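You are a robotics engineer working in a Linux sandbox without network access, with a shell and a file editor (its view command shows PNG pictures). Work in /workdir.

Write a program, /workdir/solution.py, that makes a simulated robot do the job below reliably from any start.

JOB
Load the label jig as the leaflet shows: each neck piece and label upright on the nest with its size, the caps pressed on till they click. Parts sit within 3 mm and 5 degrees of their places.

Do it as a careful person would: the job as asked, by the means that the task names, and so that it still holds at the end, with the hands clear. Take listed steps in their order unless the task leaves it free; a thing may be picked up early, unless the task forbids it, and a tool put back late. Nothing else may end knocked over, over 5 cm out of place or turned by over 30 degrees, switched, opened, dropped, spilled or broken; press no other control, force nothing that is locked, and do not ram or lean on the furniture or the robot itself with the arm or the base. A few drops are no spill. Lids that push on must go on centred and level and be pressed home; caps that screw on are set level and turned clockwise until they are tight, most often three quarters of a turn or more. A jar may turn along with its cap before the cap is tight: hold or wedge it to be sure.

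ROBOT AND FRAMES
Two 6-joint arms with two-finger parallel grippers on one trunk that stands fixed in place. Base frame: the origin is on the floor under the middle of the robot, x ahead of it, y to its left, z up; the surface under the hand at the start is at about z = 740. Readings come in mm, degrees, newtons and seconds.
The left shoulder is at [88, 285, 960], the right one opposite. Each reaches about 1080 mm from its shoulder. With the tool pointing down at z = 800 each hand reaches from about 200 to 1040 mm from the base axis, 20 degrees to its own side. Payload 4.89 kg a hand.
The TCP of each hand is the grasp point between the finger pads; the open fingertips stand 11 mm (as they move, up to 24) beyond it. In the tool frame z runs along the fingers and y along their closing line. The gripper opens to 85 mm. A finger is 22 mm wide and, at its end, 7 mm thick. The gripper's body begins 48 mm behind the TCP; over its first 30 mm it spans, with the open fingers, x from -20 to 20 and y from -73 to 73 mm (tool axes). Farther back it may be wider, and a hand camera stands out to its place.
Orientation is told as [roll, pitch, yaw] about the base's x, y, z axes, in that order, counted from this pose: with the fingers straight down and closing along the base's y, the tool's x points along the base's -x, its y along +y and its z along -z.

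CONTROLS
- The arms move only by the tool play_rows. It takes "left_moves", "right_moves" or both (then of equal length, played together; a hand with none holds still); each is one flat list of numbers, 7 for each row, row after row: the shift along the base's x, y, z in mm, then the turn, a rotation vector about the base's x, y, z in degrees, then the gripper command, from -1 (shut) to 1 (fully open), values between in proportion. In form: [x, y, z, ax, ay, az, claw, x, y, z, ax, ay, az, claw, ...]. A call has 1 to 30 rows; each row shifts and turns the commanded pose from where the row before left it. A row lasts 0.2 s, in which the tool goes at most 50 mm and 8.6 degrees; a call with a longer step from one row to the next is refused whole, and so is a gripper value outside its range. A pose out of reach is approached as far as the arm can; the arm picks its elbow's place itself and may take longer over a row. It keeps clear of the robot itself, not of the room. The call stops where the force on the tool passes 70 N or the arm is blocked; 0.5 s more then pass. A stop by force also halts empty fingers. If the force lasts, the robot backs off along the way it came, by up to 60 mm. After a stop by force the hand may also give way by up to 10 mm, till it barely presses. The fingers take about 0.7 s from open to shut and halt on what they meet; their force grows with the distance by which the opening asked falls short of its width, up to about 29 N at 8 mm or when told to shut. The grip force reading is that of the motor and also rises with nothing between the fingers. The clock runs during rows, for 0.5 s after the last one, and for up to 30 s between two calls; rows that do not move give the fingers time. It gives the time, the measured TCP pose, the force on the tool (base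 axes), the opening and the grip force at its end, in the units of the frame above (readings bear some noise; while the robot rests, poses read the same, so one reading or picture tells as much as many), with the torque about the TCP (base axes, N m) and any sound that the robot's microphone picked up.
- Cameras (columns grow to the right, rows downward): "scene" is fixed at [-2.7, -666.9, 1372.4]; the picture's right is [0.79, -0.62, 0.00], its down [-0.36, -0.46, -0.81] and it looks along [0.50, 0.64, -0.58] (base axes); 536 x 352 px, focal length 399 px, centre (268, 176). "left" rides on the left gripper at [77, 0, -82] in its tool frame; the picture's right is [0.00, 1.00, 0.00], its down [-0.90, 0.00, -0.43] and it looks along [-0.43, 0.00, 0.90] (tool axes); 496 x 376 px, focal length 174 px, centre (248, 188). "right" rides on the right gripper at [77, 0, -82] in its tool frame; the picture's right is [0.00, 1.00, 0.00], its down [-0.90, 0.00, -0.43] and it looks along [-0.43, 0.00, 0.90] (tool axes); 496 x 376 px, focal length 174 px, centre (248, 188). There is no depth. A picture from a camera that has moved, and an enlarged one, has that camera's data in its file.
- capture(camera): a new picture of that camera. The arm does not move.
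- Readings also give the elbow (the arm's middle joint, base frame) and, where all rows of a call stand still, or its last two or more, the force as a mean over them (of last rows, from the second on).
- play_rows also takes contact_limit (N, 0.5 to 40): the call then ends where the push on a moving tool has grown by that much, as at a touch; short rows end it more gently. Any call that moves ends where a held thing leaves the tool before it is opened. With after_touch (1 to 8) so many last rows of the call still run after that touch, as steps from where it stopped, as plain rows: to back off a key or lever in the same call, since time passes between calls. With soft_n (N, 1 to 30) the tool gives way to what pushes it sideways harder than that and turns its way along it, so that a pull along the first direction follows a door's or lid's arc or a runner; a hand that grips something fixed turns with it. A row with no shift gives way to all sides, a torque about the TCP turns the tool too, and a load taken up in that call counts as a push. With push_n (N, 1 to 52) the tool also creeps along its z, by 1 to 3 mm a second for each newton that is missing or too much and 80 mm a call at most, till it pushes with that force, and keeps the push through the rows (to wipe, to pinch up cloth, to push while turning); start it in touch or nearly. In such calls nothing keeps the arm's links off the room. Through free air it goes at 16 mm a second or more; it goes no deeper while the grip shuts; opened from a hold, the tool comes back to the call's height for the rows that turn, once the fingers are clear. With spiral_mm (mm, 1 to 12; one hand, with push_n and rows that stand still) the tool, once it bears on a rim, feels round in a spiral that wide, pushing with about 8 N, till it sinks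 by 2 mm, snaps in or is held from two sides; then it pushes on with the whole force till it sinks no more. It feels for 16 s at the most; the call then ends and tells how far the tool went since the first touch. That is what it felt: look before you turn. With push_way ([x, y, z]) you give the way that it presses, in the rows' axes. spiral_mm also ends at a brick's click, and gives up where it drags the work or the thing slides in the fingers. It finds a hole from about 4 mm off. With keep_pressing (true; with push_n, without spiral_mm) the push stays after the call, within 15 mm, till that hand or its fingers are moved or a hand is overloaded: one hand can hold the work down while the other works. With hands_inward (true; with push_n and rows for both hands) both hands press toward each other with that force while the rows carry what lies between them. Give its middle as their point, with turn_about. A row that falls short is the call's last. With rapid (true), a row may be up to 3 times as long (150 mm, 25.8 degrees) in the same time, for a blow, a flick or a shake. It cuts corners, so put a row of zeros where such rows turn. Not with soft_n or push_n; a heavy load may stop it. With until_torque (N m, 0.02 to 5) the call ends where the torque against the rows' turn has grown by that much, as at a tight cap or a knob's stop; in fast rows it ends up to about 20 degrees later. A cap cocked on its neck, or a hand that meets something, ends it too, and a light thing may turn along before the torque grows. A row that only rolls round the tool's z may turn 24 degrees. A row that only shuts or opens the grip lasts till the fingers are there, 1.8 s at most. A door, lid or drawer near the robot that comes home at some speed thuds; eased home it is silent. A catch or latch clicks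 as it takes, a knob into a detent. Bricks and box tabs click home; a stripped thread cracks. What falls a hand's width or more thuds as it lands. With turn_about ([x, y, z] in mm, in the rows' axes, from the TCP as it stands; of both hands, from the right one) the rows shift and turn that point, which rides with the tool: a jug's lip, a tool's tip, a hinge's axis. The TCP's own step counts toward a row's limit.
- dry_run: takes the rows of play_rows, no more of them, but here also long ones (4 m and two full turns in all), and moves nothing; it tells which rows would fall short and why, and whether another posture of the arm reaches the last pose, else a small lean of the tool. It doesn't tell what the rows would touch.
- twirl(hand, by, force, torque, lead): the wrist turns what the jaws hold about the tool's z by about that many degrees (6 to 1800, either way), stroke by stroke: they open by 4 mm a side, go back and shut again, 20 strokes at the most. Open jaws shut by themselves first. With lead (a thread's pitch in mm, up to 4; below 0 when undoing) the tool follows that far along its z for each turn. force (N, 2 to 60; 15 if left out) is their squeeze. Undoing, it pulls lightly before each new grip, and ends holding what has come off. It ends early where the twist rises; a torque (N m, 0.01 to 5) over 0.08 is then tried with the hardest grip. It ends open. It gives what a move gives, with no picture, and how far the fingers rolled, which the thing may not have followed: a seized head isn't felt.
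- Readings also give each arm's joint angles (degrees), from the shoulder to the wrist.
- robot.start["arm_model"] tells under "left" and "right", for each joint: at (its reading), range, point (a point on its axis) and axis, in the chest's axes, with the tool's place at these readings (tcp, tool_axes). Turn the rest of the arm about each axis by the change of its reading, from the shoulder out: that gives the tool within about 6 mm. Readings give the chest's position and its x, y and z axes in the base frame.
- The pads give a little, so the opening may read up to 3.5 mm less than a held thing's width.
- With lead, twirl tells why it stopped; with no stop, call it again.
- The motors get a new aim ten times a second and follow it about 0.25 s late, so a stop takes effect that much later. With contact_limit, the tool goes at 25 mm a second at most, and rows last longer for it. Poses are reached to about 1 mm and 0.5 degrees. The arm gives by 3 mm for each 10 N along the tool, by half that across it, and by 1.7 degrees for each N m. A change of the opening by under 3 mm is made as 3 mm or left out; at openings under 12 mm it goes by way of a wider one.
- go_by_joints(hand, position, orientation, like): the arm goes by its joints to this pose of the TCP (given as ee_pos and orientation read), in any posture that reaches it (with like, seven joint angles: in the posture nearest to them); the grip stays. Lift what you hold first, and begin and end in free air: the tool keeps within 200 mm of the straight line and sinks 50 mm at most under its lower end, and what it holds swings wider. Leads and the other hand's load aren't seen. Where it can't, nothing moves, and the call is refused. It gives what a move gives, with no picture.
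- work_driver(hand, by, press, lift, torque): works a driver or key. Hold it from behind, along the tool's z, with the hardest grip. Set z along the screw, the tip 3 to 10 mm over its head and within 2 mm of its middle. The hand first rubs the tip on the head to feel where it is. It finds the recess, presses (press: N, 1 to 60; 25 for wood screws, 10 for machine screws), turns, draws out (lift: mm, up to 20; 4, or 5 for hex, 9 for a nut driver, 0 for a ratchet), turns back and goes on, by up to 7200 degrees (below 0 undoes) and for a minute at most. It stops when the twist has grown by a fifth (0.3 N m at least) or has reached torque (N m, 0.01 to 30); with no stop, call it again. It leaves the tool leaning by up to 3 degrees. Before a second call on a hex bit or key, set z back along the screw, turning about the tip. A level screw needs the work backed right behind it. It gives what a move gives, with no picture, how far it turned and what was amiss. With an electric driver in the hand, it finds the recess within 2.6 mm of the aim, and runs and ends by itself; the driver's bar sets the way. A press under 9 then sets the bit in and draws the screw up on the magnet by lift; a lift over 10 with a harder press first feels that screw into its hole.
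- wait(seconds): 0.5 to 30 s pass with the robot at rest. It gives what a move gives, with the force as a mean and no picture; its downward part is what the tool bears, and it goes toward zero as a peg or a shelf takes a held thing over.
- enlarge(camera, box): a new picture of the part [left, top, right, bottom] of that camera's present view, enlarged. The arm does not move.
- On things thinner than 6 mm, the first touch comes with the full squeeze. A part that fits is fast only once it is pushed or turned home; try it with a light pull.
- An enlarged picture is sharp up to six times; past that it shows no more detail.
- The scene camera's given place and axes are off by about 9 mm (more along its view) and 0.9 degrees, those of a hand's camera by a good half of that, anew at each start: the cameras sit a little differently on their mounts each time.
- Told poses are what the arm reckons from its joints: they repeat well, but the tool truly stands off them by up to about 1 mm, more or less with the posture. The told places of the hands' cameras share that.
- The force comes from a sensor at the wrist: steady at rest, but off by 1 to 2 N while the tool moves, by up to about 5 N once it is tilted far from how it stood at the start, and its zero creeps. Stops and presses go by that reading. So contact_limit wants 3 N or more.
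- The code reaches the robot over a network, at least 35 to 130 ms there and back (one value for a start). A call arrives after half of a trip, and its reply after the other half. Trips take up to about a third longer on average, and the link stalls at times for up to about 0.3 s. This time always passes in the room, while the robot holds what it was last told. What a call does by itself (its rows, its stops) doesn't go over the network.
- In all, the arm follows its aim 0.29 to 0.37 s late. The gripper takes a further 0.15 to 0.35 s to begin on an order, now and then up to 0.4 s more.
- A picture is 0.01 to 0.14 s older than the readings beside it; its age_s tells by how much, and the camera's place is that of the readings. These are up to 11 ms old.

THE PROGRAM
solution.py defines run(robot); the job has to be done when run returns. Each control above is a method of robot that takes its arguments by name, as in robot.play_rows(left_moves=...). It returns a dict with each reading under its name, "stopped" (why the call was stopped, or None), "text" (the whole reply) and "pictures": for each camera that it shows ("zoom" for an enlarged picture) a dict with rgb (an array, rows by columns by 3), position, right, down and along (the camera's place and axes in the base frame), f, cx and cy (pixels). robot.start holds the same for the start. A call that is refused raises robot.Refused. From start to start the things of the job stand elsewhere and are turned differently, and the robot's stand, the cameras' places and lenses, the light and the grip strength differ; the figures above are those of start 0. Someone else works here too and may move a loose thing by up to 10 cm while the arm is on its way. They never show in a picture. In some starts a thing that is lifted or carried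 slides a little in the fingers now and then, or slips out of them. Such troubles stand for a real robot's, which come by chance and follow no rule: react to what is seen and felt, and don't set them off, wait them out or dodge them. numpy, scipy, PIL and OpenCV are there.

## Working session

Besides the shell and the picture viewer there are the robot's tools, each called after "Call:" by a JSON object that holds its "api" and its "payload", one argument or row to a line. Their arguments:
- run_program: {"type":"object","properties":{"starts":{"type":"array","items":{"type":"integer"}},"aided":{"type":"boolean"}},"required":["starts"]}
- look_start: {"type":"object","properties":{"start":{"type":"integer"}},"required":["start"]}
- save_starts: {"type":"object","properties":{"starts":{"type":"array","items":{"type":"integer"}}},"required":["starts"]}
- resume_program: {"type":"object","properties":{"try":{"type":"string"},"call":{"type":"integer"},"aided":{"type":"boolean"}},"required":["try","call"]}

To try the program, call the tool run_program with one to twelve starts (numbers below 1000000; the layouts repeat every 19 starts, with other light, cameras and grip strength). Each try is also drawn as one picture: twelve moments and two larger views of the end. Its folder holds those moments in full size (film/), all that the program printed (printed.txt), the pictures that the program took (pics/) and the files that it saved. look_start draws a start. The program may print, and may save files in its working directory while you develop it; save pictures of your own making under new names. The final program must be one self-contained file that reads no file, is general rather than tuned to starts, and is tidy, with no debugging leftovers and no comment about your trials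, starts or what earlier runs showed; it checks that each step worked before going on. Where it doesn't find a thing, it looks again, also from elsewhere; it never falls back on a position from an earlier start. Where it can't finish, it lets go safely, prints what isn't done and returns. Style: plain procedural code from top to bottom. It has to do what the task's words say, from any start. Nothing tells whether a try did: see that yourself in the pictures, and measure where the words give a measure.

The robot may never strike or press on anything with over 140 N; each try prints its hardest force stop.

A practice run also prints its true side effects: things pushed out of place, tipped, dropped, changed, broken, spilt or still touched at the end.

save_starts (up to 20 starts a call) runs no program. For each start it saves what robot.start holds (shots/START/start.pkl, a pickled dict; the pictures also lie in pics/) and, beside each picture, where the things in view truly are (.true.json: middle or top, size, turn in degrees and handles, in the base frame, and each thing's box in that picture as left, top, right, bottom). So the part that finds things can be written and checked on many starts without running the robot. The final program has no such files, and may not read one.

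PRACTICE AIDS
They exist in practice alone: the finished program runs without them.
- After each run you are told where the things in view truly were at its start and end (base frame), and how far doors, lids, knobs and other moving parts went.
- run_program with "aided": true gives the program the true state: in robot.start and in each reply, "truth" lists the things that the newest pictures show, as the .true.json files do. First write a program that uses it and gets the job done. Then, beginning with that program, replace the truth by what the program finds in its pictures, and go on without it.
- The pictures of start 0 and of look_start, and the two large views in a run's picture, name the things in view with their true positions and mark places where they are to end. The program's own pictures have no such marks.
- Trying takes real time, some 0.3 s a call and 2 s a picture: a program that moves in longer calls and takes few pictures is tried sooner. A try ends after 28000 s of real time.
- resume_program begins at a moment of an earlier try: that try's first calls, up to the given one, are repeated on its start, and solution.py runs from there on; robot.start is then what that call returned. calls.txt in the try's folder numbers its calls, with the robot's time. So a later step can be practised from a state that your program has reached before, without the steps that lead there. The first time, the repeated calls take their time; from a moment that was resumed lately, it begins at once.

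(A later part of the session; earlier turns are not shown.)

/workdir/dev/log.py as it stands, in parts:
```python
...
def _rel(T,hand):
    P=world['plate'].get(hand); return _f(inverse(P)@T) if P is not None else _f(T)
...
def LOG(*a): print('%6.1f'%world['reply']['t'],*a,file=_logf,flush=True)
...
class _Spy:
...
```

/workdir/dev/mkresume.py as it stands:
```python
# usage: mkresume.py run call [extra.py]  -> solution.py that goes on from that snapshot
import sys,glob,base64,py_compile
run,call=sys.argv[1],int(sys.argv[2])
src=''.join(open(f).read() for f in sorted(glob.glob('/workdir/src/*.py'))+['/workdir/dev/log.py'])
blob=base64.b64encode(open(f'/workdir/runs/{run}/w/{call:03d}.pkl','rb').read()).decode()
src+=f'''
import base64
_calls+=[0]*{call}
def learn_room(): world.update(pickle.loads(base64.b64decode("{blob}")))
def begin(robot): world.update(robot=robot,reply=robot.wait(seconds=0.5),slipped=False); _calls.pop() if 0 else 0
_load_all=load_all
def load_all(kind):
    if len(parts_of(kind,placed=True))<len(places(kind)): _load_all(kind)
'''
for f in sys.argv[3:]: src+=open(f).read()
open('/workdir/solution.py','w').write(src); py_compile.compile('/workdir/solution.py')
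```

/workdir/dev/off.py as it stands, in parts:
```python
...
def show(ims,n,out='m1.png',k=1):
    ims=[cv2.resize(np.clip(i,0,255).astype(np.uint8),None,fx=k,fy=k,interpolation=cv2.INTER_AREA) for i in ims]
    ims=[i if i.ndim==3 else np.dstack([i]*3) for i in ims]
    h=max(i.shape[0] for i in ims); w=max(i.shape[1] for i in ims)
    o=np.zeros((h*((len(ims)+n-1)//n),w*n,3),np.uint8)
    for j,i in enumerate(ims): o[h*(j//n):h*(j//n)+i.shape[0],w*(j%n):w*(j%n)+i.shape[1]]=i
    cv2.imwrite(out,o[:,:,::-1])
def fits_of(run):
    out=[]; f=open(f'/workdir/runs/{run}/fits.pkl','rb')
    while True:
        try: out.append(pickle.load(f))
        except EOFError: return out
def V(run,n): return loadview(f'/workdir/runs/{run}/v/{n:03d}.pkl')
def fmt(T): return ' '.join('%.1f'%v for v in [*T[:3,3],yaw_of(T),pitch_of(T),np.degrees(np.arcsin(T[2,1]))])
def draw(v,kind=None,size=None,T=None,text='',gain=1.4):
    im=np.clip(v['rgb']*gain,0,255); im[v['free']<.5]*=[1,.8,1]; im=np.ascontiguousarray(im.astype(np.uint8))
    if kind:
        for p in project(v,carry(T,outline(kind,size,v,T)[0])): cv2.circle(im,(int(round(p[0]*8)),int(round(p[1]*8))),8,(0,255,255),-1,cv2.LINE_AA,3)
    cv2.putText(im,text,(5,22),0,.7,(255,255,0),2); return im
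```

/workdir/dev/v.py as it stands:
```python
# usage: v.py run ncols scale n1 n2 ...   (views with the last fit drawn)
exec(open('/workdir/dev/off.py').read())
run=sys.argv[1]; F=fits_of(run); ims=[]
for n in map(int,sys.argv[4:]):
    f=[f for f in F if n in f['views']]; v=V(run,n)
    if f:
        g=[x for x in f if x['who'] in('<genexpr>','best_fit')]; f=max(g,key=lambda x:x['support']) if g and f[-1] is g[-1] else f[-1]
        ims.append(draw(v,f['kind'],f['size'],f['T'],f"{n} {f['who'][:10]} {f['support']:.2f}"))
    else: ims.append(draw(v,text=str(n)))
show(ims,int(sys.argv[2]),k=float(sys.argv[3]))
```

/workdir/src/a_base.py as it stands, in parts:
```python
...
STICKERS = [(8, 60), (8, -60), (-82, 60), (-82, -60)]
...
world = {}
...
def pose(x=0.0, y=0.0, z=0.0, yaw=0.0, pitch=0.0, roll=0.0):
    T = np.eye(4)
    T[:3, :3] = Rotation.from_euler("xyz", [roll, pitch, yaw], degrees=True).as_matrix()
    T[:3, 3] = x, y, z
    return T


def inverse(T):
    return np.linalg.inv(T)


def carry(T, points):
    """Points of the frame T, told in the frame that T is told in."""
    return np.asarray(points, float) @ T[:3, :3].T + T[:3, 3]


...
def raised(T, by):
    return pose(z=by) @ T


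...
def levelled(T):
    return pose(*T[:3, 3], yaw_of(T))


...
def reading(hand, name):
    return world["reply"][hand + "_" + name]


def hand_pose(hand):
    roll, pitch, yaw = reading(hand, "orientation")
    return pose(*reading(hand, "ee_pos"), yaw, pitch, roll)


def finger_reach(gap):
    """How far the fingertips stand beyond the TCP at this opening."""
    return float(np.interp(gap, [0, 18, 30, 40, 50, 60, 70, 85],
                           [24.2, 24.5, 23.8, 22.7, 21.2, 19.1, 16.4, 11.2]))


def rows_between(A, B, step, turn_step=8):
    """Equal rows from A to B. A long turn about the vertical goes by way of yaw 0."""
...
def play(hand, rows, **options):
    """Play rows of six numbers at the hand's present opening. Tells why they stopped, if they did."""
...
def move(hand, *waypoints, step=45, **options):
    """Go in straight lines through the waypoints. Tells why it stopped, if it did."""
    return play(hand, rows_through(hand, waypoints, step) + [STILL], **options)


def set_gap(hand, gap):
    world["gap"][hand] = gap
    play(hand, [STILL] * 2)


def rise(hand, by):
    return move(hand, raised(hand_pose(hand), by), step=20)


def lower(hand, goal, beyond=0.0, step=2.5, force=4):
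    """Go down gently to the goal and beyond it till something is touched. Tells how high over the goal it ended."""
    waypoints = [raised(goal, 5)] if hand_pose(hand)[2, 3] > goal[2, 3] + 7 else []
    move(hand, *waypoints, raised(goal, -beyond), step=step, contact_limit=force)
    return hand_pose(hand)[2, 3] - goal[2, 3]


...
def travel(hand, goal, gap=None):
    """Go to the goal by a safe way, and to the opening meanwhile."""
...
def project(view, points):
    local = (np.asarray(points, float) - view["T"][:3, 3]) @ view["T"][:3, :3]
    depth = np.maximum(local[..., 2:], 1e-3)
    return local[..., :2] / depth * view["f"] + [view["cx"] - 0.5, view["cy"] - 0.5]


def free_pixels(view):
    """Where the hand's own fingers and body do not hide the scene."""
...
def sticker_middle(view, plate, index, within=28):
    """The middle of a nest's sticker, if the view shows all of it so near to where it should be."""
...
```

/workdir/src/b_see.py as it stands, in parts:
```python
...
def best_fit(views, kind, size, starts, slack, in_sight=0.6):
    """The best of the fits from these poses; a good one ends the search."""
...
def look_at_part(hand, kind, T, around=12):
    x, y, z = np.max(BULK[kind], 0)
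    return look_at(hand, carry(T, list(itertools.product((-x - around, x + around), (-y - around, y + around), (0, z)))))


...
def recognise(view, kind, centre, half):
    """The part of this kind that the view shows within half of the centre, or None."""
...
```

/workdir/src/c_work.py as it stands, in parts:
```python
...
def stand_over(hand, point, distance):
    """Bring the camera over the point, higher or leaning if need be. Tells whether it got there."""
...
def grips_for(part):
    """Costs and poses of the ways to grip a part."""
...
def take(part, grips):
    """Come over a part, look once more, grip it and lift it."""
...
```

```bash
cd /workdir && cut -c1-185 runs/020_start1/log.txt | grep -v "sticker" | head -150
```

```text
 323.4 == load_one cap call 293
 323.4 survey cap call 293
 326.1    cap [2] 64.8 -260.4 -8.4 0.0 0.4 -0.4 tilt 1 s 1.00 bore 0.20 -0.09
 326.1    cap [3] -270.8 -198.0 -2.2 -180.0 89.9 0.0 tilt 90 s 0.35 bore 0.20 0.20
 326.1    cap [3] -256.2 -190.8 -5.5 -120.0 89.0 -0.4 tilt 91 s 0.24 bore 0.20 0.20
 326.1    cap [4] -182.2 -212.5 -6.5 0.0 0.5 -1.0 tilt 1 s 0.81 bore 0.20 -0.13
 326.1    cap [5] -172.1 -165.9 -7.3 0.0 0.0 -0.9 tilt 1 s 0.92 bore 0.20 -0.12
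 326.1    cap [6] -142.0 -256.5 -7.8 0.0 0.5 -0.7 tilt 1 s 0.81 bore 0.20 -0.13
 326.1    best [7] label None | -59.7 -196.7 2.3 89.7 1.4 -0.1 | d 4.3 -0.3 -0.7 -0.4 1.4 -0.1 | s 0.99
 326.1    fit recognise [7] label S | -59.8 -197.0 3.1 -90.0 0.2 -0.3 | d 0.3 -0.2 0.8 0.4 1.7 -0.4 | s 0.99
 326.1    best [8] label None | -129.8 -196.9 2.9 90.0 -0.6 0.1 | d 4.1 -0.2 -0.1 0.0 -0.6 0.1 | s 1.00
 326.1    fit recognise [8] label L | -129.8 -196.6 1.8 -90.0 0.5 0.0 | d -0.3 0.0 -1.1 0.0 -0.1 0.1 | s 1.00
 326.1    best [9] label None | 9.9 -197.1 3.7 90.5 -1.3 0.2 | d 2.9 -3.9 0.7 0.5 -1.3 0.2 | s 0.98
 326.1    fit recognise [9] label XL | 10.6 -196.6 2.1 -90.0 0.1 0.3 | d -0.5 0.7 -1.6 -0.5 -1.2 0.5 | s 0.99
 331.8    best [11] label None | 80.5 -197.0 2.5 89.9 0.5 0.2 | d 4.0 -0.5 -0.5 -0.1 0.5 0.2 | s 0.99
 331.8    fit recognise [11] label M | 80.6 -196.9 2.2 -90.0 0.3 -0.3 | d -0.1 0.1 -0.3 0.1 0.9 -0.1 | s 0.99
 331.8 examine_cap ('cap', None) call 310
 338.6    cap [12, 13, 14] -172.1 -167.0 -4.4 0.0 0.4 -0.1 tilt 0 s 0.84 bore 0.20 -0.03
 338.6 take ('cap', None) call 322
 342.1    fit look_again [15] cap None | -171.4 -167.0 -5.3 0.0 0.5 -0.1 | d 0.7 0.0 -0.9 -0.0 0.1 0.0 | s 0.88
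 345.4    lower -171.3 -166.9 29.0 0.0 -0.0 0.0 -> -0.1 err -0.1 0.5 -0.1 0.0 -0.1 -0.2 [-0.3, -0.3, 1.2] [0.06, -0.05, 0.0] 
 346.9    gap 0 17.3 23.5
 348.3 put ('cap', None) 0 call 329
 351.6    fit measure_in_hand [17] cap None | 51.2 123.0 41.7 0.0 -0.8 0.4 | d 0.1 -0.6 -1.2 0.0 -0.8 0.4 | s 1.00
 355.9    lower 51.3 125.5 46.5 -0.0 0.6 -0.3 -> 0.4 err 0.4 -0.1 0.4 0.0 0.1 -0.0 [-0.2, 0.1, 2.4] [0.02, -0.13, -0.01] stopped in row 15 (right hand)
 357.5    gap 26 26.5 0.1
 358.9 press_cap ('cap', None) 0 0 call 337
 361.8    gap 0 0.0 17.8
 364.2    lower 51.0 124.0 53.7 0.0 -0.0 0.0 -> 0.9 err 0.2 0.3 0.9 0.0 -0.0 0.0 [0.3, 0.3, 2.1] [-0.03, 0.04, 0.0] stopped in row 9 (right hand):
 366.1    play {'push_n': 15} None [] [597.3, -27.3, 806.6] [-1.5, -0.2, 14.2]
 368.1    play {'push_n': 28} None ['heard: snap'] [597.2, -27.3, 805.5] [-6.5, -3.6, 27.5]
 369.6 confirm ('cap', None) 0 call 344
 369.6    fit confirm [18] cap None | 51.7 123.9 11.8 -0.0 0.0 -0.0 | d 0.7 -0.1 -0.7 -0.0 0.0 -0.0 | s 1.00
 369.6 == load_one cap call 345
 369.6 examine_cap ('cap', None) call 345
 377.2    cap [19, 20, 21] 62.2 -261.0 -4.4 0.0 -0.1 -0.4 tilt 0 s 0.94 bore 0.20 -0.11
 377.2 take ('cap', None) call 357
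 380.7    fit look_again [22] cap None | 62.3 -261.0 -4.8 0.0 0.1 -0.4 | d 0.1 0.0 -0.4 0.0 0.2 0.0 | s 0.84
 383.9    lower 62.3 -260.9 29.0 0.0 -0.0 0.0 -> -0.5 err 0.4 0.6 -0.5 -0.1 0.0 -0.1 [-0.6, 0.5, 1.0] [-0.07, -0.07, -0.01] 
 385.9    gap 0 17.6 23.2
 387.2 put ('cap', None) 1 call 364
 389.5    fit measure_in_hand [24] cap None | 50.9 -124.3 41.6 -0.0 -0.4 0.7 | d -0.1 -0.6 -1.0 0.0 -0.6 0.4 | s 0.94
 393.5    lower 51.9 -122.6 45.9 -0.1 0.6 -0.5 -> 0.5 err 0.0 -0.1 0.5 0.0 -0.4 0.2 [-0.4, -0.9, 9.9] [0.02, -0.01, 0.0] 
 395.5    gap 26 26.5 0.0
 396.9 press_cap ('cap', None) 1 1 call 372
 399.6    gap 0 0.0 17.9
 401.9    lower 51.0 -124.0 53.7 0.0 -0.0 0.0 -> 1.1 err 0.5 -0.4 1.1 -0.1 -0.1 0.2 [0.1, 0.2, 1.7] [-0.01, 0.04, 0.0] stopped in row 8 (right hand):
 403.8    play {'push_n': 15} None [] [596.9, -275.8, 806.7] [-2.9, -0.3, 15.1]
 405.8    play {'push_n': 28} None ['heard: snap'] [596.6, -275.8, 805.3] [-7.1, -1.5, 27.3]
 407.3 confirm ('cap', None) 1 call 379
 407.3    fit confirm [25] cap None | 51.5 -123.8 11.9 -0.0 -0.0 -0.0 | d 0.5 0.2 -0.6 -0.0 -0.0 -0.0 | s 1.00
 407.3 == load_one cap call 380
 407.3 examine_cap ('cap', None) call 380
 413.9    cap [26, 27, 28] -181.9 -212.9 -4.6 0.0 0.2 -0.4 tilt 0 s 0.82 bore 0.20 -0.06
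 413.9 take ('cap', None) call 392
 417.3    fit look_again [29] cap None | -181.8 -212.9 -5.2 0.0 0.5 -0.2 | d 0.1 -0.0 -0.6 -0.0 0.2 0.3 | s 0.79
 420.6    lower -181.8 -212.9 29.0 0.0 -0.0 0.0 -> -0.1 err 0.1 0.2 -0.1 0.2 -0.0 0.0 [0.7, -0.7, 0.3] [0.09, 0.1, -0.01] 
 422.1    gap 0 17.3 23.7
 423.5 put ('cap', None) 2 call 399
 426.8    fit measure_in_hand [31] cap None | -38.3 123.6 41.3 0.0 -0.7 0.6 | d 0.8 -0.9 -1.3 0.0 -0.8 0.6 | s 1.00
 430.9    lower -39.1 125.6 46.6 0.2 0.8 -0.6 -> 0.2 err 1.3 -0.2 0.3 0.0 -0.2 0.0 [-0.1, 0.3, 2.8] [-0.01, -0.01, -0.02] stopped in row 15 (right hand)
 432.6    gap 26 26.5 0.0
 433.9 press_cap ('cap', None) 2 2 call 407
 436.7    gap 0 0.0 18.3
 439.0    lower -39.0 124.0 53.7 0.0 -0.0 0.0 -> 0.9 err 0.5 -0.3 0.9 -0.3 0.0 0.1 [0.1, 0.0, 1.4] [0.0, 0.0, 0.0] stopped in row 8 (right hand):
 440.9    play {'push_n': 15} None [] [506.9, -27.4, 806.5] [-3.2, -1.8, 15.0]
 442.9    play {'push_n': 28} None ['heard: snap'] [506.5, -27.3, 805.4] [-6.5, -4.7, 29.5]
 444.4 confirm ('cap', None) 2 call 414
 444.4    fit confirm [32] cap None | -38.5 124.1 11.6 -0.0 0.1 -0.1 | d 0.5 0.1 -0.9 -0.0 0.1 -0.1 | s 1.00
 444.4 == load_one cap call 415
 444.4 examine_cap ('cap', None) call 415
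 451.9    cap [33, 34, 35] -142.0 -257.0 -4.5 0.0 0.2 -0.2 tilt 0 s 0.77 bore 0.20 -0.06
 451.9 take ('cap', None) call 427
 455.6    fit look_again [36] cap None | -141.5 -256.7 -5.3 0.0 0.4 -0.2 | d 0.5 0.3 -0.8 -0.0 0.2 0.1 | s 0.82
 458.8    lower -141.5 -256.6 29.0 0.0 -0.0 0.0 -> 0.1 err -0.1 0.1 0.1 0.3 0.1 0.1 [0.1, -0.1, 0.8] [0.02, 0.01, 0.02] 
 460.6    gap 0 17.6 24.0
 461.9 put ('cap', None) 3 call 434
 464.2    fit measure_in_hand [38] cap None | -38.9 -124.2 41.2 0.0 -0.6 0.6 | d 0.4 -0.8 -1.1 0.0 -0.6 0.6 | s 1.00
 468.0    lower -39.1 -122.8 46.7 -0.2 0.7 -0.5 -> 0.5 err 0.3 0.2 0.5 0.0 -0.4 0.2 [-0.2, 0.2, 0.9] [-0.02, -0.04, -0.01] stopped in row 15 (right hand)
 469.5    gap 26 25.9 0.0
 470.9 press_cap ('cap', None) 3 3 call 442
 473.6    gap 0 0.0 18.8
 476.0    lower -39.0 -124.0 53.7 0.0 -0.0 0.0 -> 1.1 err -0.0 0.4 1.1 0.3 -0.0 0.1 [-0.2, 0.1, 1.7] [0.01, -0.06, 0.01] stopped in row 9 (right hand):
 478.0    play {'push_n': 15} None [] [506.7, -274.7, 806.8] [-1.4, -1.0, 14.1]
 479.9    play {'push_n': 28} None ['heard: snap'] [506.3, -274.9, 805.4] [-7.0, -0.6, 27.3]
 481.5 confirm ('cap', None) 3 call 449
 481.5    fit confirm [39] cap None | -38.5 -124.0 12.0 -0.0 -0.0 -0.1 | d 0.5 0.0 -0.5 -0.0 -0.0 -0.1 | s 1.00
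 483.7 confirm ('cap', None) 1 call 453
 483.7    fit confirm [40] cap None | 51.5 -124.7 11.6 0.0 -0.2 -0.0 | d 0.5 -0.7 -0.9 0.0 -0.2 -0.0 | s 1.00
 483.7 confirm ('cap', None) 2 call 454
 483.7    fit confirm [41] cap None | -39.0 124.6 11.7 -0.0 -0.1 0.1 | d 0.0 0.6 -0.8 -0.0 -0.1 0.1 | s 0.92
 483.7 confirm ('cap', None) 0 call 455
 483.7    fit confirm [42] cap None | 51.5 124.8 11.6 -0.0 -0.2 0.1 | d 0.5 0.8 -0.9 -0.0 -0.2 0.1 | s 0.94
 483.7 confirm ('cap', None) 3 call 456
 483.7    fit confirm [43] cap None | -39.0 -124.6 11.8 0.0 -0.1 -0.1 | d -0.0 -0.6 -0.7 0.0 -0.1 -0.1 | s 1.00
 483.7 == load_one label call 457
 483.7 take ('label', 'XL') call 457
 487.9    fit look_again [44] label XL | 9.9 -196.7 2.8 -90.0 -0.0 -0.0 | d 0.1 -0.7 0.6 -0.0 -0.1 -0.3 | s 1.00
 491.1    lower 9.9 -196.7 22.6 -90.0 -0.0 0.0 -> -0.8 err -0.1 0.1 -0.8 -0.2 -0.3 -0.2 [-0.2, 0.1, 0.5] [-0.01, -0.05, 0.01] 
 492.9    gap 25 28.1 18.1
 494.2 put ('label', 'XL') 3 call 464
 504.2    fit measure_in_hand [47] label XL | -38.5 -60.1 47.2 -90.2 -0.1 -0.2 | d 0.0 0.2 -0.3 -0.3 -0.0 -0.0 | s 0.81
 507.8    lower -39.1 -59.9 36.5 -89.9 -0.3 -0.1 -> -0.4 err -0.2 -1.0 -0.4 -0.1 0.4 0.0 [0.3, 0.2, 1.8] [0.0, -0.02, 0.01] stopped in row 15 (right hand)
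 509.4    gap 34 34.0 0.0
 510.7 confirm ('label', 'XL') 3 call 477
 510.7    fit confirm [48] label XL | -39.7 -60.1 9.4 -90.1 -0.0 0.0 | d 0.1 -0.7 -0.1 -0.1 -0.0 0.0 | s 1.00
 510.7 == load_one label call 478
 510.7 take ('label', 'S') call 478
 513.1    fit look_again [49] label S | -60.2 -197.0 2.5 -90.0 -0.4 -0.1 | d 0.1 -0.4 -0.6 -0.1 -0.7 0.2 | s 1.00
 516.4    lower -60.2 -197.0 22.6 -90.0 -0.0 0.0 -> -1.0 err 0.0 0.3 -1.0 -0.1 0.1 -0.1 [0.1, 0.1, 1.3] [-0.01, 0.0, 0.0] 
 518.1    gap 25 28.1 17.6
 519.5 put ('label', 'S') 0 call 485
 522.4    fit measure_in_hand [51] label S | 51.0 60.8 47.5 -90.1 -0.1 0.2 | d -0.3 0.1 -0.2 -0.2 0.3 0.3 | s 0.85
 526.2    lower 51.2 59.6 36.6 -89.9 0.2 -0.3 -> -0.5 err 0.6 -0.2 -0.5 0.2 0.1 0.3 [-0.6, 0.6, 2.1] [-0.07, -0.11, 0.0] stopped in row 15 (right hand)
 527.8    gap 34 34.0 0.1
 529.1 confirm ('label', 'S') 0 call 493
 529.1    fit confirm [52] label S | 50.8 59.3 9.6 -89.8 -0.2 -0.0 | d 0.7 -0.2 0.1 0.2 -0.2 -0.0 | s 1.00
 529.1 == load_one label call 494
 529.1 take ('label', 'M') call 494
 531.9    fit look_again [53] label M | 79.8 -196.8 2.5 -90.0 -0.3 -0.1 | d -0.1 -0.8 0.3 -0.1 -0.6 0.1 | s 1.00
 535.2    lower 79.8 -196.8 22.6 -90.0 -0.0 0.0 -> -0.0 err -0.9 -0.1 -0.0 -0.2 -0.1 -0.2 [0.4, 0.7, 1.2] [-0.09, 0.05, 0.02] 
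 536.8    gap 25 28.1 17.9
 538.2 put ('label', 'M') 1 call 501
 540.5    fit measure_in_hand [55] label M | 51.0 -59.7 47.4 -90.1 0.2 -0.0 | d 0.1 -0.1 -0.4 -0.1 0.3 0.1 | s 0.83
 544.4    lower 50.8 -59.1 36.6 -90.1 -0.3 0.2 -> -0.3 err 0.3 -0.1 -0.3 -0.1 0.2 -0.0 [0.6, 0.0, 2.0] [0.03, 0.06, 0.02] stopped in row 16 (right hand)
 546.0    gap 34 34.0 0.1
 547.3 confirm ('label', 'M') 1 call 509
 547.3    fit confirm [56] label M | 51.2 -60.0 9.4 -90.3 -0.1 -0.0 | d -0.0 0.2 -0.1 -0.3 -0.1 -0.0 | s 1.00
 547.3 == load_one label call 510
 547.3 take ('label', 'L') call 510
 550.2    fit look_again [57] label L | -130.1 -197.0 2.7 -90.0 -0.3 0.0 | d 0.5 -0.3 0.9 -0.0 -0.8 -0.0 | s 1.00
 553.5    lower -130.1 -197.0 22.6 -90.0 -0.0 0.0 -> -0.3 err 0.2 0.3 -0.3 0.3 0.1 -0.1 [-0.2, 0.7, 1.9] [-0.09, -0.04, -0.01] 
 555.0    gap 25 28.1 18.0
 556.4 put ('label', 'L') 2 call 517
 566.8    fit measure_in_hand [60] label L | -39.1 60.0 47.5 -89.6 -0.0 0.2 | d -0.3 0.3 -0.1 0.2 0.1 0.3 | s 0.88
 570.7    lower -38.8 59.4 36.6 -89.9 0.2 -0.4 -> -0.6 err -0.2 -0.2 -0.6 -0.1 -0.0 0.2 [0.3, 0.1, 2.3] [0.04, -0.03, 0.0] stopped in row 16 (right hand)
 572.2    gap 34 34.0 0.1
 573.6 confirm ('label', 'L') 2 call 530
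 573.6    fit confirm [61] label L | -39.0 60.0 9.5 -90.1 -0.2 -0.0 | d 0.0 0.0 -0.0 -0.1 -0.2 -0.0 | s 1.00
 577.3 confirm ('label', 'S') 0 call 534
 577.3    fit confirm [62] label S | 51.2 59.4 9.5 -89.8 0.3 -0.2 | d 0.6 0.2 0.0 0.2 0.3 -0.2 | s 1.00
 577.3 confirm ('label', 'L') 2 call 535
 577.3    fit confirm [63] label L | -38.6 60.1 9.4 -90.1 -0.0 0.1 | d -0.1 0.4 -0.1 -0.1 -0.0 0.1 | s 1.00
 577.3 confirm ('label', 'XL') 3 call 536
 577.3    fit confirm [64] label XL | -39.6 -59.8 9.3 -90.1 0.2 0.2 | d -0.2 -0.6 -0.2 -0.1 0.2 0.2 | s 1.00
 577.3 confirm ('label', 'M') 1 call 537
 577.3    fit confirm [65] label M | 51.6 -59.9 9.5 -90.2 0.1 0.0 | d -0.1 0.6 0.0 -0.2 0.1 0.0 | s 1.00
 580.8 end {'right': (array([-1.7, -1. , -2.3,  0. ,  0.2,  0.1]), '545.2 -151.4 752.3 -0.0 0.0 0.0'), 'left': (array([-3.2, -1. , -3.3, -0. , -0.1, -0.5]), '545.1 -149.9 752.1 0.1 -0.0
```

View /workdir/runs/020_start1/film.png

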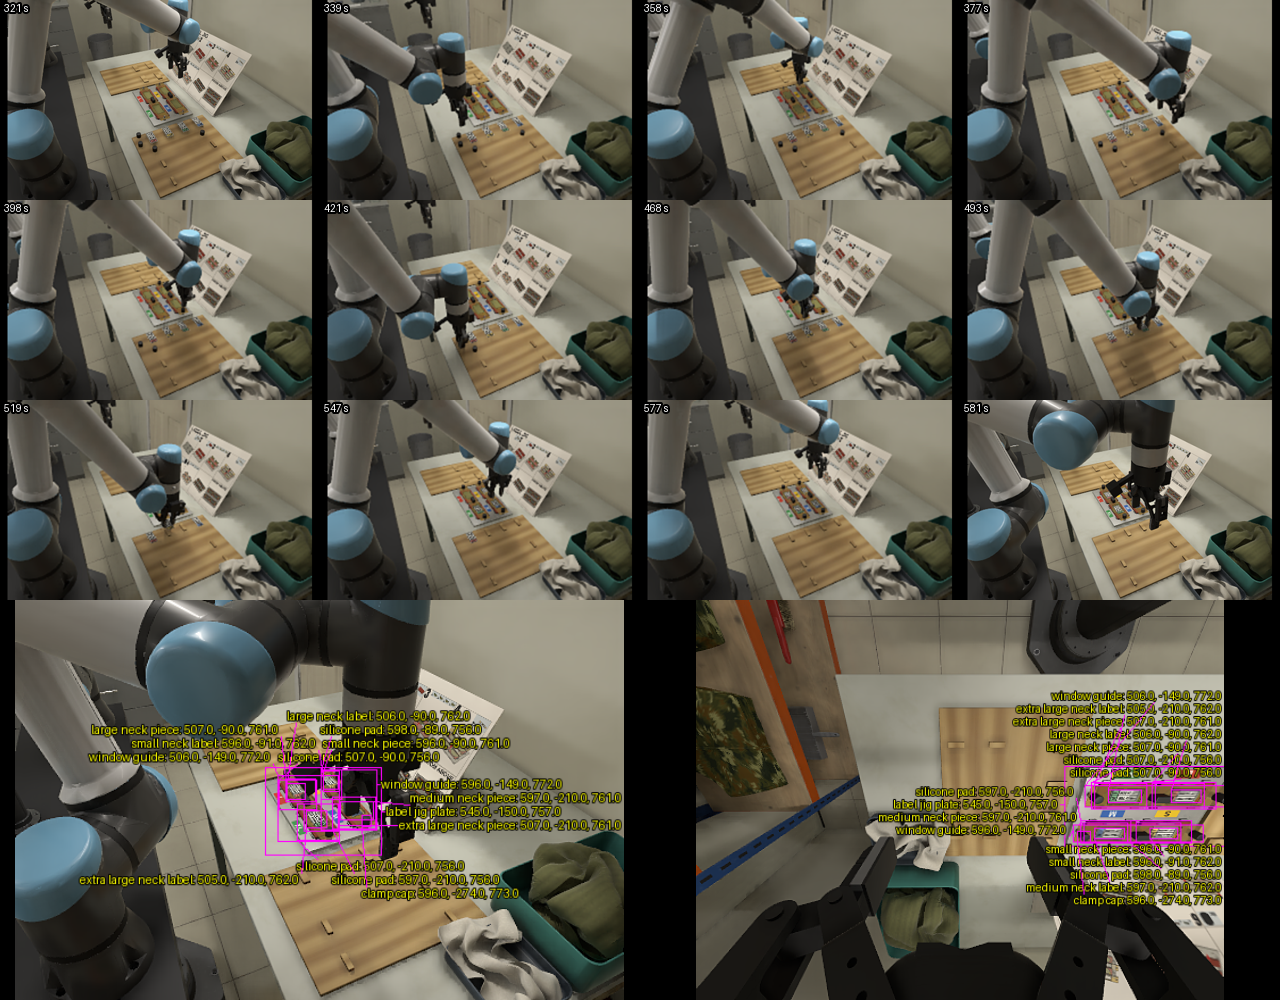

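```bash
cd /workdir && cat > dev/t6.py <<'EOF'
exec(open('dev/off.py').read())
run='018_start15'
for n in range(100,150):
    v=V(run,n); o=''
    for size,x in (('L',-130),('S',-60),('XL',10),('M',80)):
        T0=v['plate']@pose(x,-199,3,-90); px=project(v,T0[:3,3])
        if -10<px[0]<506 and -10<px[1]<386:
            T,s=best_fit([v],'label',size,[T0@pose(a,b) for a,b in((0,0),(4,0),(4,-3))],(10,10,1,10,1,1),0.3)
            if s>.6: o+=f' {size} {fmt(inverse(v["plate"])@T)} s{s:.2f}'
    if o: print(n,o)
EOF
python3 dev/t6.py; python3 dev/v.py 018_start15 4 .75 128 129 131 134 137 139 143 144
```

```text
100  S -59.7 -197.6 3.0 -90.0 0.2 -0.1 s1.00
101  L -129.7 -197.5 2.9 -90.0 -0.0 0.0 s1.00
102  S -59.7 -197.6 3.1 -90.1 0.2 0.0 s1.00 XL 10.4 -197.5 2.8 -90.1 -0.1 -0.1 s1.00 M 80.3 -197.5 3.0 -89.8 0.0 -0.0 s0.98
103  S -59.6 -197.5 2.7 -90.1 0.1 0.6 s0.97 XL 10.5 -197.1 2.1 -89.8 -0.5 0.1 s0.92 M 80.6 -197.2 2.2 -90.0 -0.4 -0.6 s0.84
105  M 80.4 -197.5 2.9 -90.0 0.1 -0.1 s1.00
108  L -129.3 -197.4 2.9 -90.0 -0.1 -0.0 s1.00
109  L -129.7 -203.0 3.0 -90.0 0.0 -0.1 s0.74
131  L -129.3 -197.9 3.0 -89.9 -0.0 -0.0 s1.00
133  L -129.5 -197.3 3.0 -90.0 -0.0 -0.0 s0.93
```

View /workdir/m1.png

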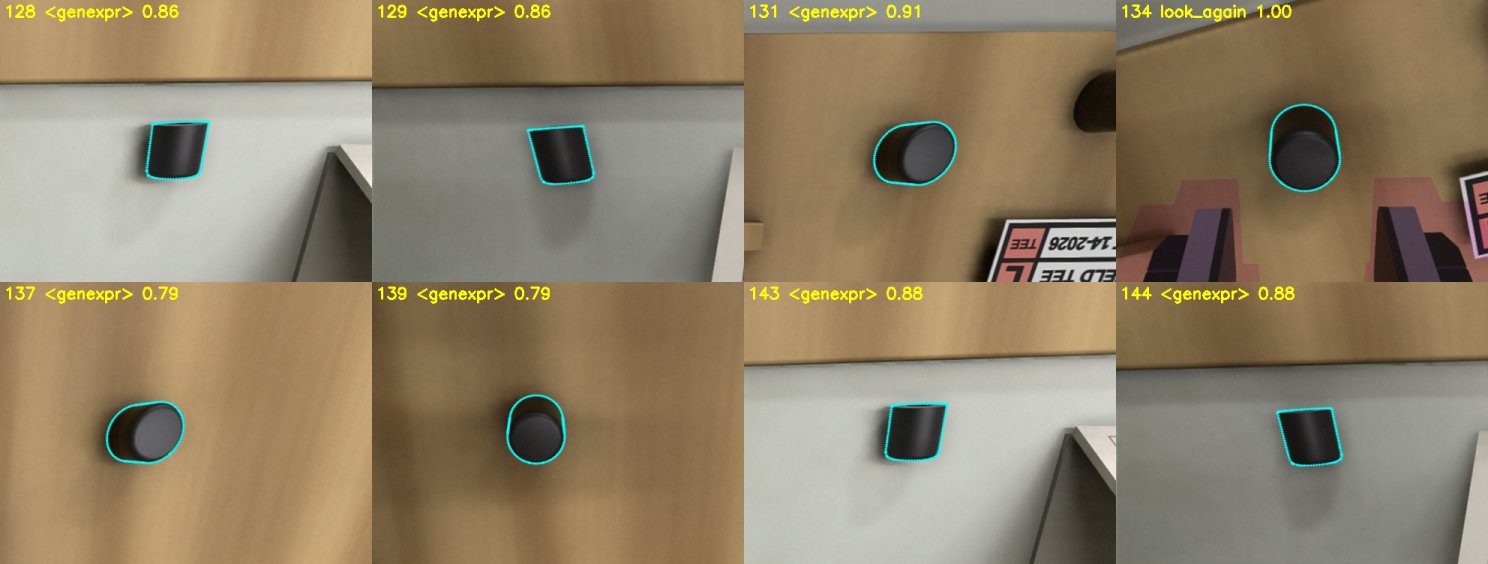

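```bash
cd /workdir && cat > dev/x1.py <<'EOF'
def see(kind,T,half=40):
    stand_over('right',T[:3,3],190)
    p=recognise(look_at_part('right',kind,T,half),kind,T[:3,3],half)
    LOG('SEE',_rel(p['T'],'right') if p else None); return p
def run(robot):
    begin(_Spy(robot)); learn_room(); h='right'; P=world['plate'][h]
    # push on the jig
    G=P@pose(-120,0,-8+24.2); travel(h,raised(G,40),gap=0); set_gap(h,0); lower(h,G)
    r=move(h,P@pose(-90,0,16.2),step=2,contact_limit=30); LOG('push',r,_rel(hand_pose(h),h),reading(h,'wrist_force'))
    move(h,G); rise(h,60)
    # drop a label on the bare tray
    p=see('label',P@pose(-60,-197,3,-90)); world['parts'].append(p)
    take(p,grips_for(p)); 
    travel(h,P@pose(-60,-300,50,-90)); set_gap(h,45); world['held']=None
    p=see('label',P@pose(-60,-300,-4,-90))
    # pinch it
    G=levelled(p['T'])@pose(z=finger_reach(34))
    travel(h,raised(G,30),gap=34); lower(h,G,beyond=3); 
    set_gap(h,25); look_at_part(h,'label',p['T']); rise(h,20); LOG('gap',reading(h,'finger_gap')); look_at_part(h,'label',p['T']); set_gap(h,40)
    p=see('label',P@pose(-60,-300,-4,-90))
    # drag it
    G=levelled(p['T'])@pose(yaw=90)@pose(z=finger_reach(26))
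    travel(h,raised(G,30),gap=26); lower(h,G,beyond=3)
    here=hand_pose(h); play(h,rows_between(here,pose(30,-20)@here@pose(yaw=20),5),push_n=3); LOG('dragged',_rel(here,h),'->',_rel(hand_pose(h),h))
    rise(h,30)
    p=see('label',P@pose(-30,-320,-4,-70))
    p=see('label',P@pose(10,-197,3,-90))
EOF
python3 dev/mkresume.py 018_start1 290 dev/x1.py
```

```text
(no output)
```

Call:
{"api": "resume_program", "payload": {
  "try": "018_start1",
  "call": 290
}}

```text
start 1: the program ran to its end; ended at 386 s after 51 calls; force stops 0; side effects: none; picture: runs/021_start1/film.png
truly, at the start (base frame, mm): label jig plate middle [545.0, -150.0, 757.0], turned -90.0 degrees; silicone pad middle [468.0, 214.0, 752.0], turned -90.0 degrees; small neck piece middle [635.0, 77.0, 756.0], turned -90.0 degrees; small neck label middle [485.0, -347.0, 755.0], turned -90.0 degrees; silicone pad middle [468.0, 76.0, 752.0], turned -90.0 degrees; medium neck piece middle [552.0, 77.0, 756.0], turned -90.0 degrees; medium neck label middle [625.0, -347.0, 755.0], turned -90.0 degrees; silicone pad middle [361.0, 249.0, 752.0], turned -87.0 degrees; large neck piece middle [635.0, 213.0, 756.0], turned -90.0 degrees; large neck label middle [415.0, -347.0, 755.0], turned -90.0 degrees; silicone pad middle [380.0, 27.0, 752.0], turned 114.0 degrees; extra large neck piece middle [552.0, 213.0, 756.0], turned -90.0 degrees; extra large neck label middle [555.0, -347.0, 755.0], turned -90.0 degrees; window guide middle [502.0, -464.0, 765.0], turned 177.0 degrees; window guide middle [510.0, -550.0, 765.0], turned 0.0 degrees; clamp cap middle [607.0, -411.0, 756.0], turned -18.0 degrees
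truly, at the end (base frame, mm): label jig plate middle [558.0, -150.0, 757.0], turned -90.0 degrees; silicone pad middle [519.0, -91.0, 756.0], turned -90.0 degrees; small neck piece middle [608.0, -90.0, 761.0], turned -89.0 degrees; small neck label middle [485.0, -451.0, 748.0], turned -92.0 degrees; silicone pad middle [609.0, -89.0, 756.0], turned -89.0 degrees; medium neck piece middle [610.0, -210.0, 761.0], turned -89.0 degrees; medium neck label middle [625.0, -347.0, 755.0], turned -90.0 degrees; silicone pad middle [520.0, -210.0, 756.0], turned -90.0 degrees; large neck piece middle [519.0, -90.0, 761.0], turned -89.0 degrees; large neck label middle [415.0, -347.0, 755.0], turned -90.0 degrees; silicone pad middle [610.0, -210.0, 756.0], turned 90.0 degrees; extra large neck piece middle [519.0, -210.0, 761.0], turned -90.0 degrees; extra large neck label middle [555.0, -347.0, 755.0], turned -90.0 degrees; window guide middle [608.0, -149.0, 772.0], turned 90.0 degrees; window guide middle [518.0, -149.0, 772.0], turned -90.0 degrees; clamp cap middle [607.0, -411.0, 756.0], turned -18.0 degrees
```

```bash
cd /workdir && cut -c1-200 runs/021_start1/log.txt | grep -v "best\|fit rec"
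```

```text
 325.6    gap 0 0.0 19.3
 329.9    lower -120.0 0.0 16.2 0.0 -0.0 0.0 -> -1.1 err -1.2 1.3 -1.1 0.0 -0.1 -0.4 [0.1, 0.1, 0.7] [-0.01, 0.01, 0.01] 
 334.1 push None -93.2 -0.2 17.0 0.4 0.9 0.2 [-13.1, 1.5, 4.6]
 339.3 SEE -59.9 -196.8 2.8 -90.0 0.1 -3.5
 339.3 take ('label', 'S') call 302
 343.2    fit look_again [2] label S | -59.9 -196.8 2.8 -90.0 -0.5 -0.0 | d 0.0 -0.0 0.1 -0.1 -0.7 3.5 | s 1.00
 346.4    lower -59.9 -196.8 22.6 -90.0 -0.0 0.0 -> -0.0 err 0.1 0.8 -0.0 -0.2 0.1 -0.2 [-0.7, -0.7, 0.7] [0.11, -0.09, 0.01] 
 348.2    gap 25 28.1 17.5
 353.3    gap 45 44.8 0.1
 357.0 SEE -60.0 -300.6 -3.9 -92.4 0.2 -2.0
 364.6    lower -60.0 -300.6 19.4 -92.4 -0.0 0.0 -> -0.5 err 0.6 -0.4 -0.5 -0.1 -0.2 0.0 [0.1, -0.4, 1.1] [0.05, 0.0, 0.01] stopped in row 16 (right hand)
 366.1    gap 25 24.8 0.6
 367.4 gap 24.8
 369.0    gap 40 39.7 0.0
 372.9 SEE -60.0 -300.5 -3.9 -92.3 0.1 -1.4
 378.5    lower -60.0 -300.5 20.2 -2.3 -0.0 0.0 -> -0.1 err 0.8 -0.3 -0.1 0.1 -0.1 -0.2 [-0.1, -0.1, 1.5] [0.03, -0.04, 0.02] stopped in row 16 (right hand)
 380.8    play {'push_n': 3} None [] [516.5, -472.3, 772.3] [-0.6, 0.1, 0.2]
 380.8 dragged -59.2 -300.8 20.1 -2.2 -0.1 -0.2 -> -28.7 -320.9 20.0 17.7 -0.1 0.0
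 384.3 SEE -59.4 -300.5 -3.9 -92.4 0.3 1.2
 386.1 SEE 10.6 -196.9 2.4 -90.0 0.9 -1.6
```

```bash
cd /workdir && python3 - <<'EOF'
exec(open('dev/off.py').read())
world['sizes']=['S','M','L','XL']
ims=[]
for run in ('018_start1','018_start15','020_start1'):
    F=fits_of(run); used={n for f in F for n in f['views']}
    for f in F:
        if f['who']=='measure_in_hand' and not(f['kind']=='cap' and run[:3]=='018'):
            n=f['views'][0]-1
            if n in used: continue
            if n-1 not in used and n>22+(-22 if run[:3]=='020' else 0): n-=1
            v=V(run,n); v['free']=free_pixels(v)
            m=[sticker_middle(v,v['plate'],i) for i in range(4)]
            o=[(i,np.round(x-carry(v['plate'],[*STICKERS[i],0]),1)[:2].tolist()) for i,x in enumerate(m) if x is not None]
            print(run,n,f['kind'],o)
            if not o: ims.append(draw(v,text=f'{run} {n}'))
show(ims,3,k=1)
EOF
```

```text
018_start1 31 pad [(2, [-0.3, 0.2])]
018_start1 35 pad [(3, [0.0, 0.2])]
018_start1 39 pad []
018_start1 44 pad []
018_start1 53 neck piece [(3, [-0.3, 0.0])]
018_start1 57 neck piece [(2, [-0.3, 0.0])]
018_start1 61 neck piece []
018_start1 66 neck piece []
018_start1 79 guide [(0, [-0.3, -0.3]), (2, [0.0, -0.2])]
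018_start1 83 guide [(0, [0.0, -0.1]), (2, [-0.1, -0.3])]
018_start15 31 pad [(2, [-0.1, 0.1])]
018_start15 35 pad []
018_start15 40 pad []
018_start15 45 pad []
018_start15 54 neck piece [(3, [-0.5, -0.0])]
018_start15 58 neck piece []
018_start15 63 neck piece []
018_start15 68 neck piece []
018_start15 81 guide [(1, [0.3, -0.1]), (3, [0.5, -0.3])]
018_start15 85 guide [(0, [0.2, -0.3]), (2, [-0.0, -0.3])]
020_start1 16 cap [(0, [0.1, -0.2]), (1, [0.1, -0.4])]
020_start1 23 cap [(0, [-0.2, -0.1]), (1, [-0.3, -0.1])]
020_start1 30 cap [(2, [-0.0, -0.1]), (3, [0.0, -0.1])]
020_start1 37 cap [(2, [0.1, 0.2]), (3, [0.1, 0.2])]
020_start1 45 label []
020_start1 50 label [(2, [0.1, -0.0])]
020_start1 54 label [(3, [0.1, -0.0])]
020_start1 58 label []
```

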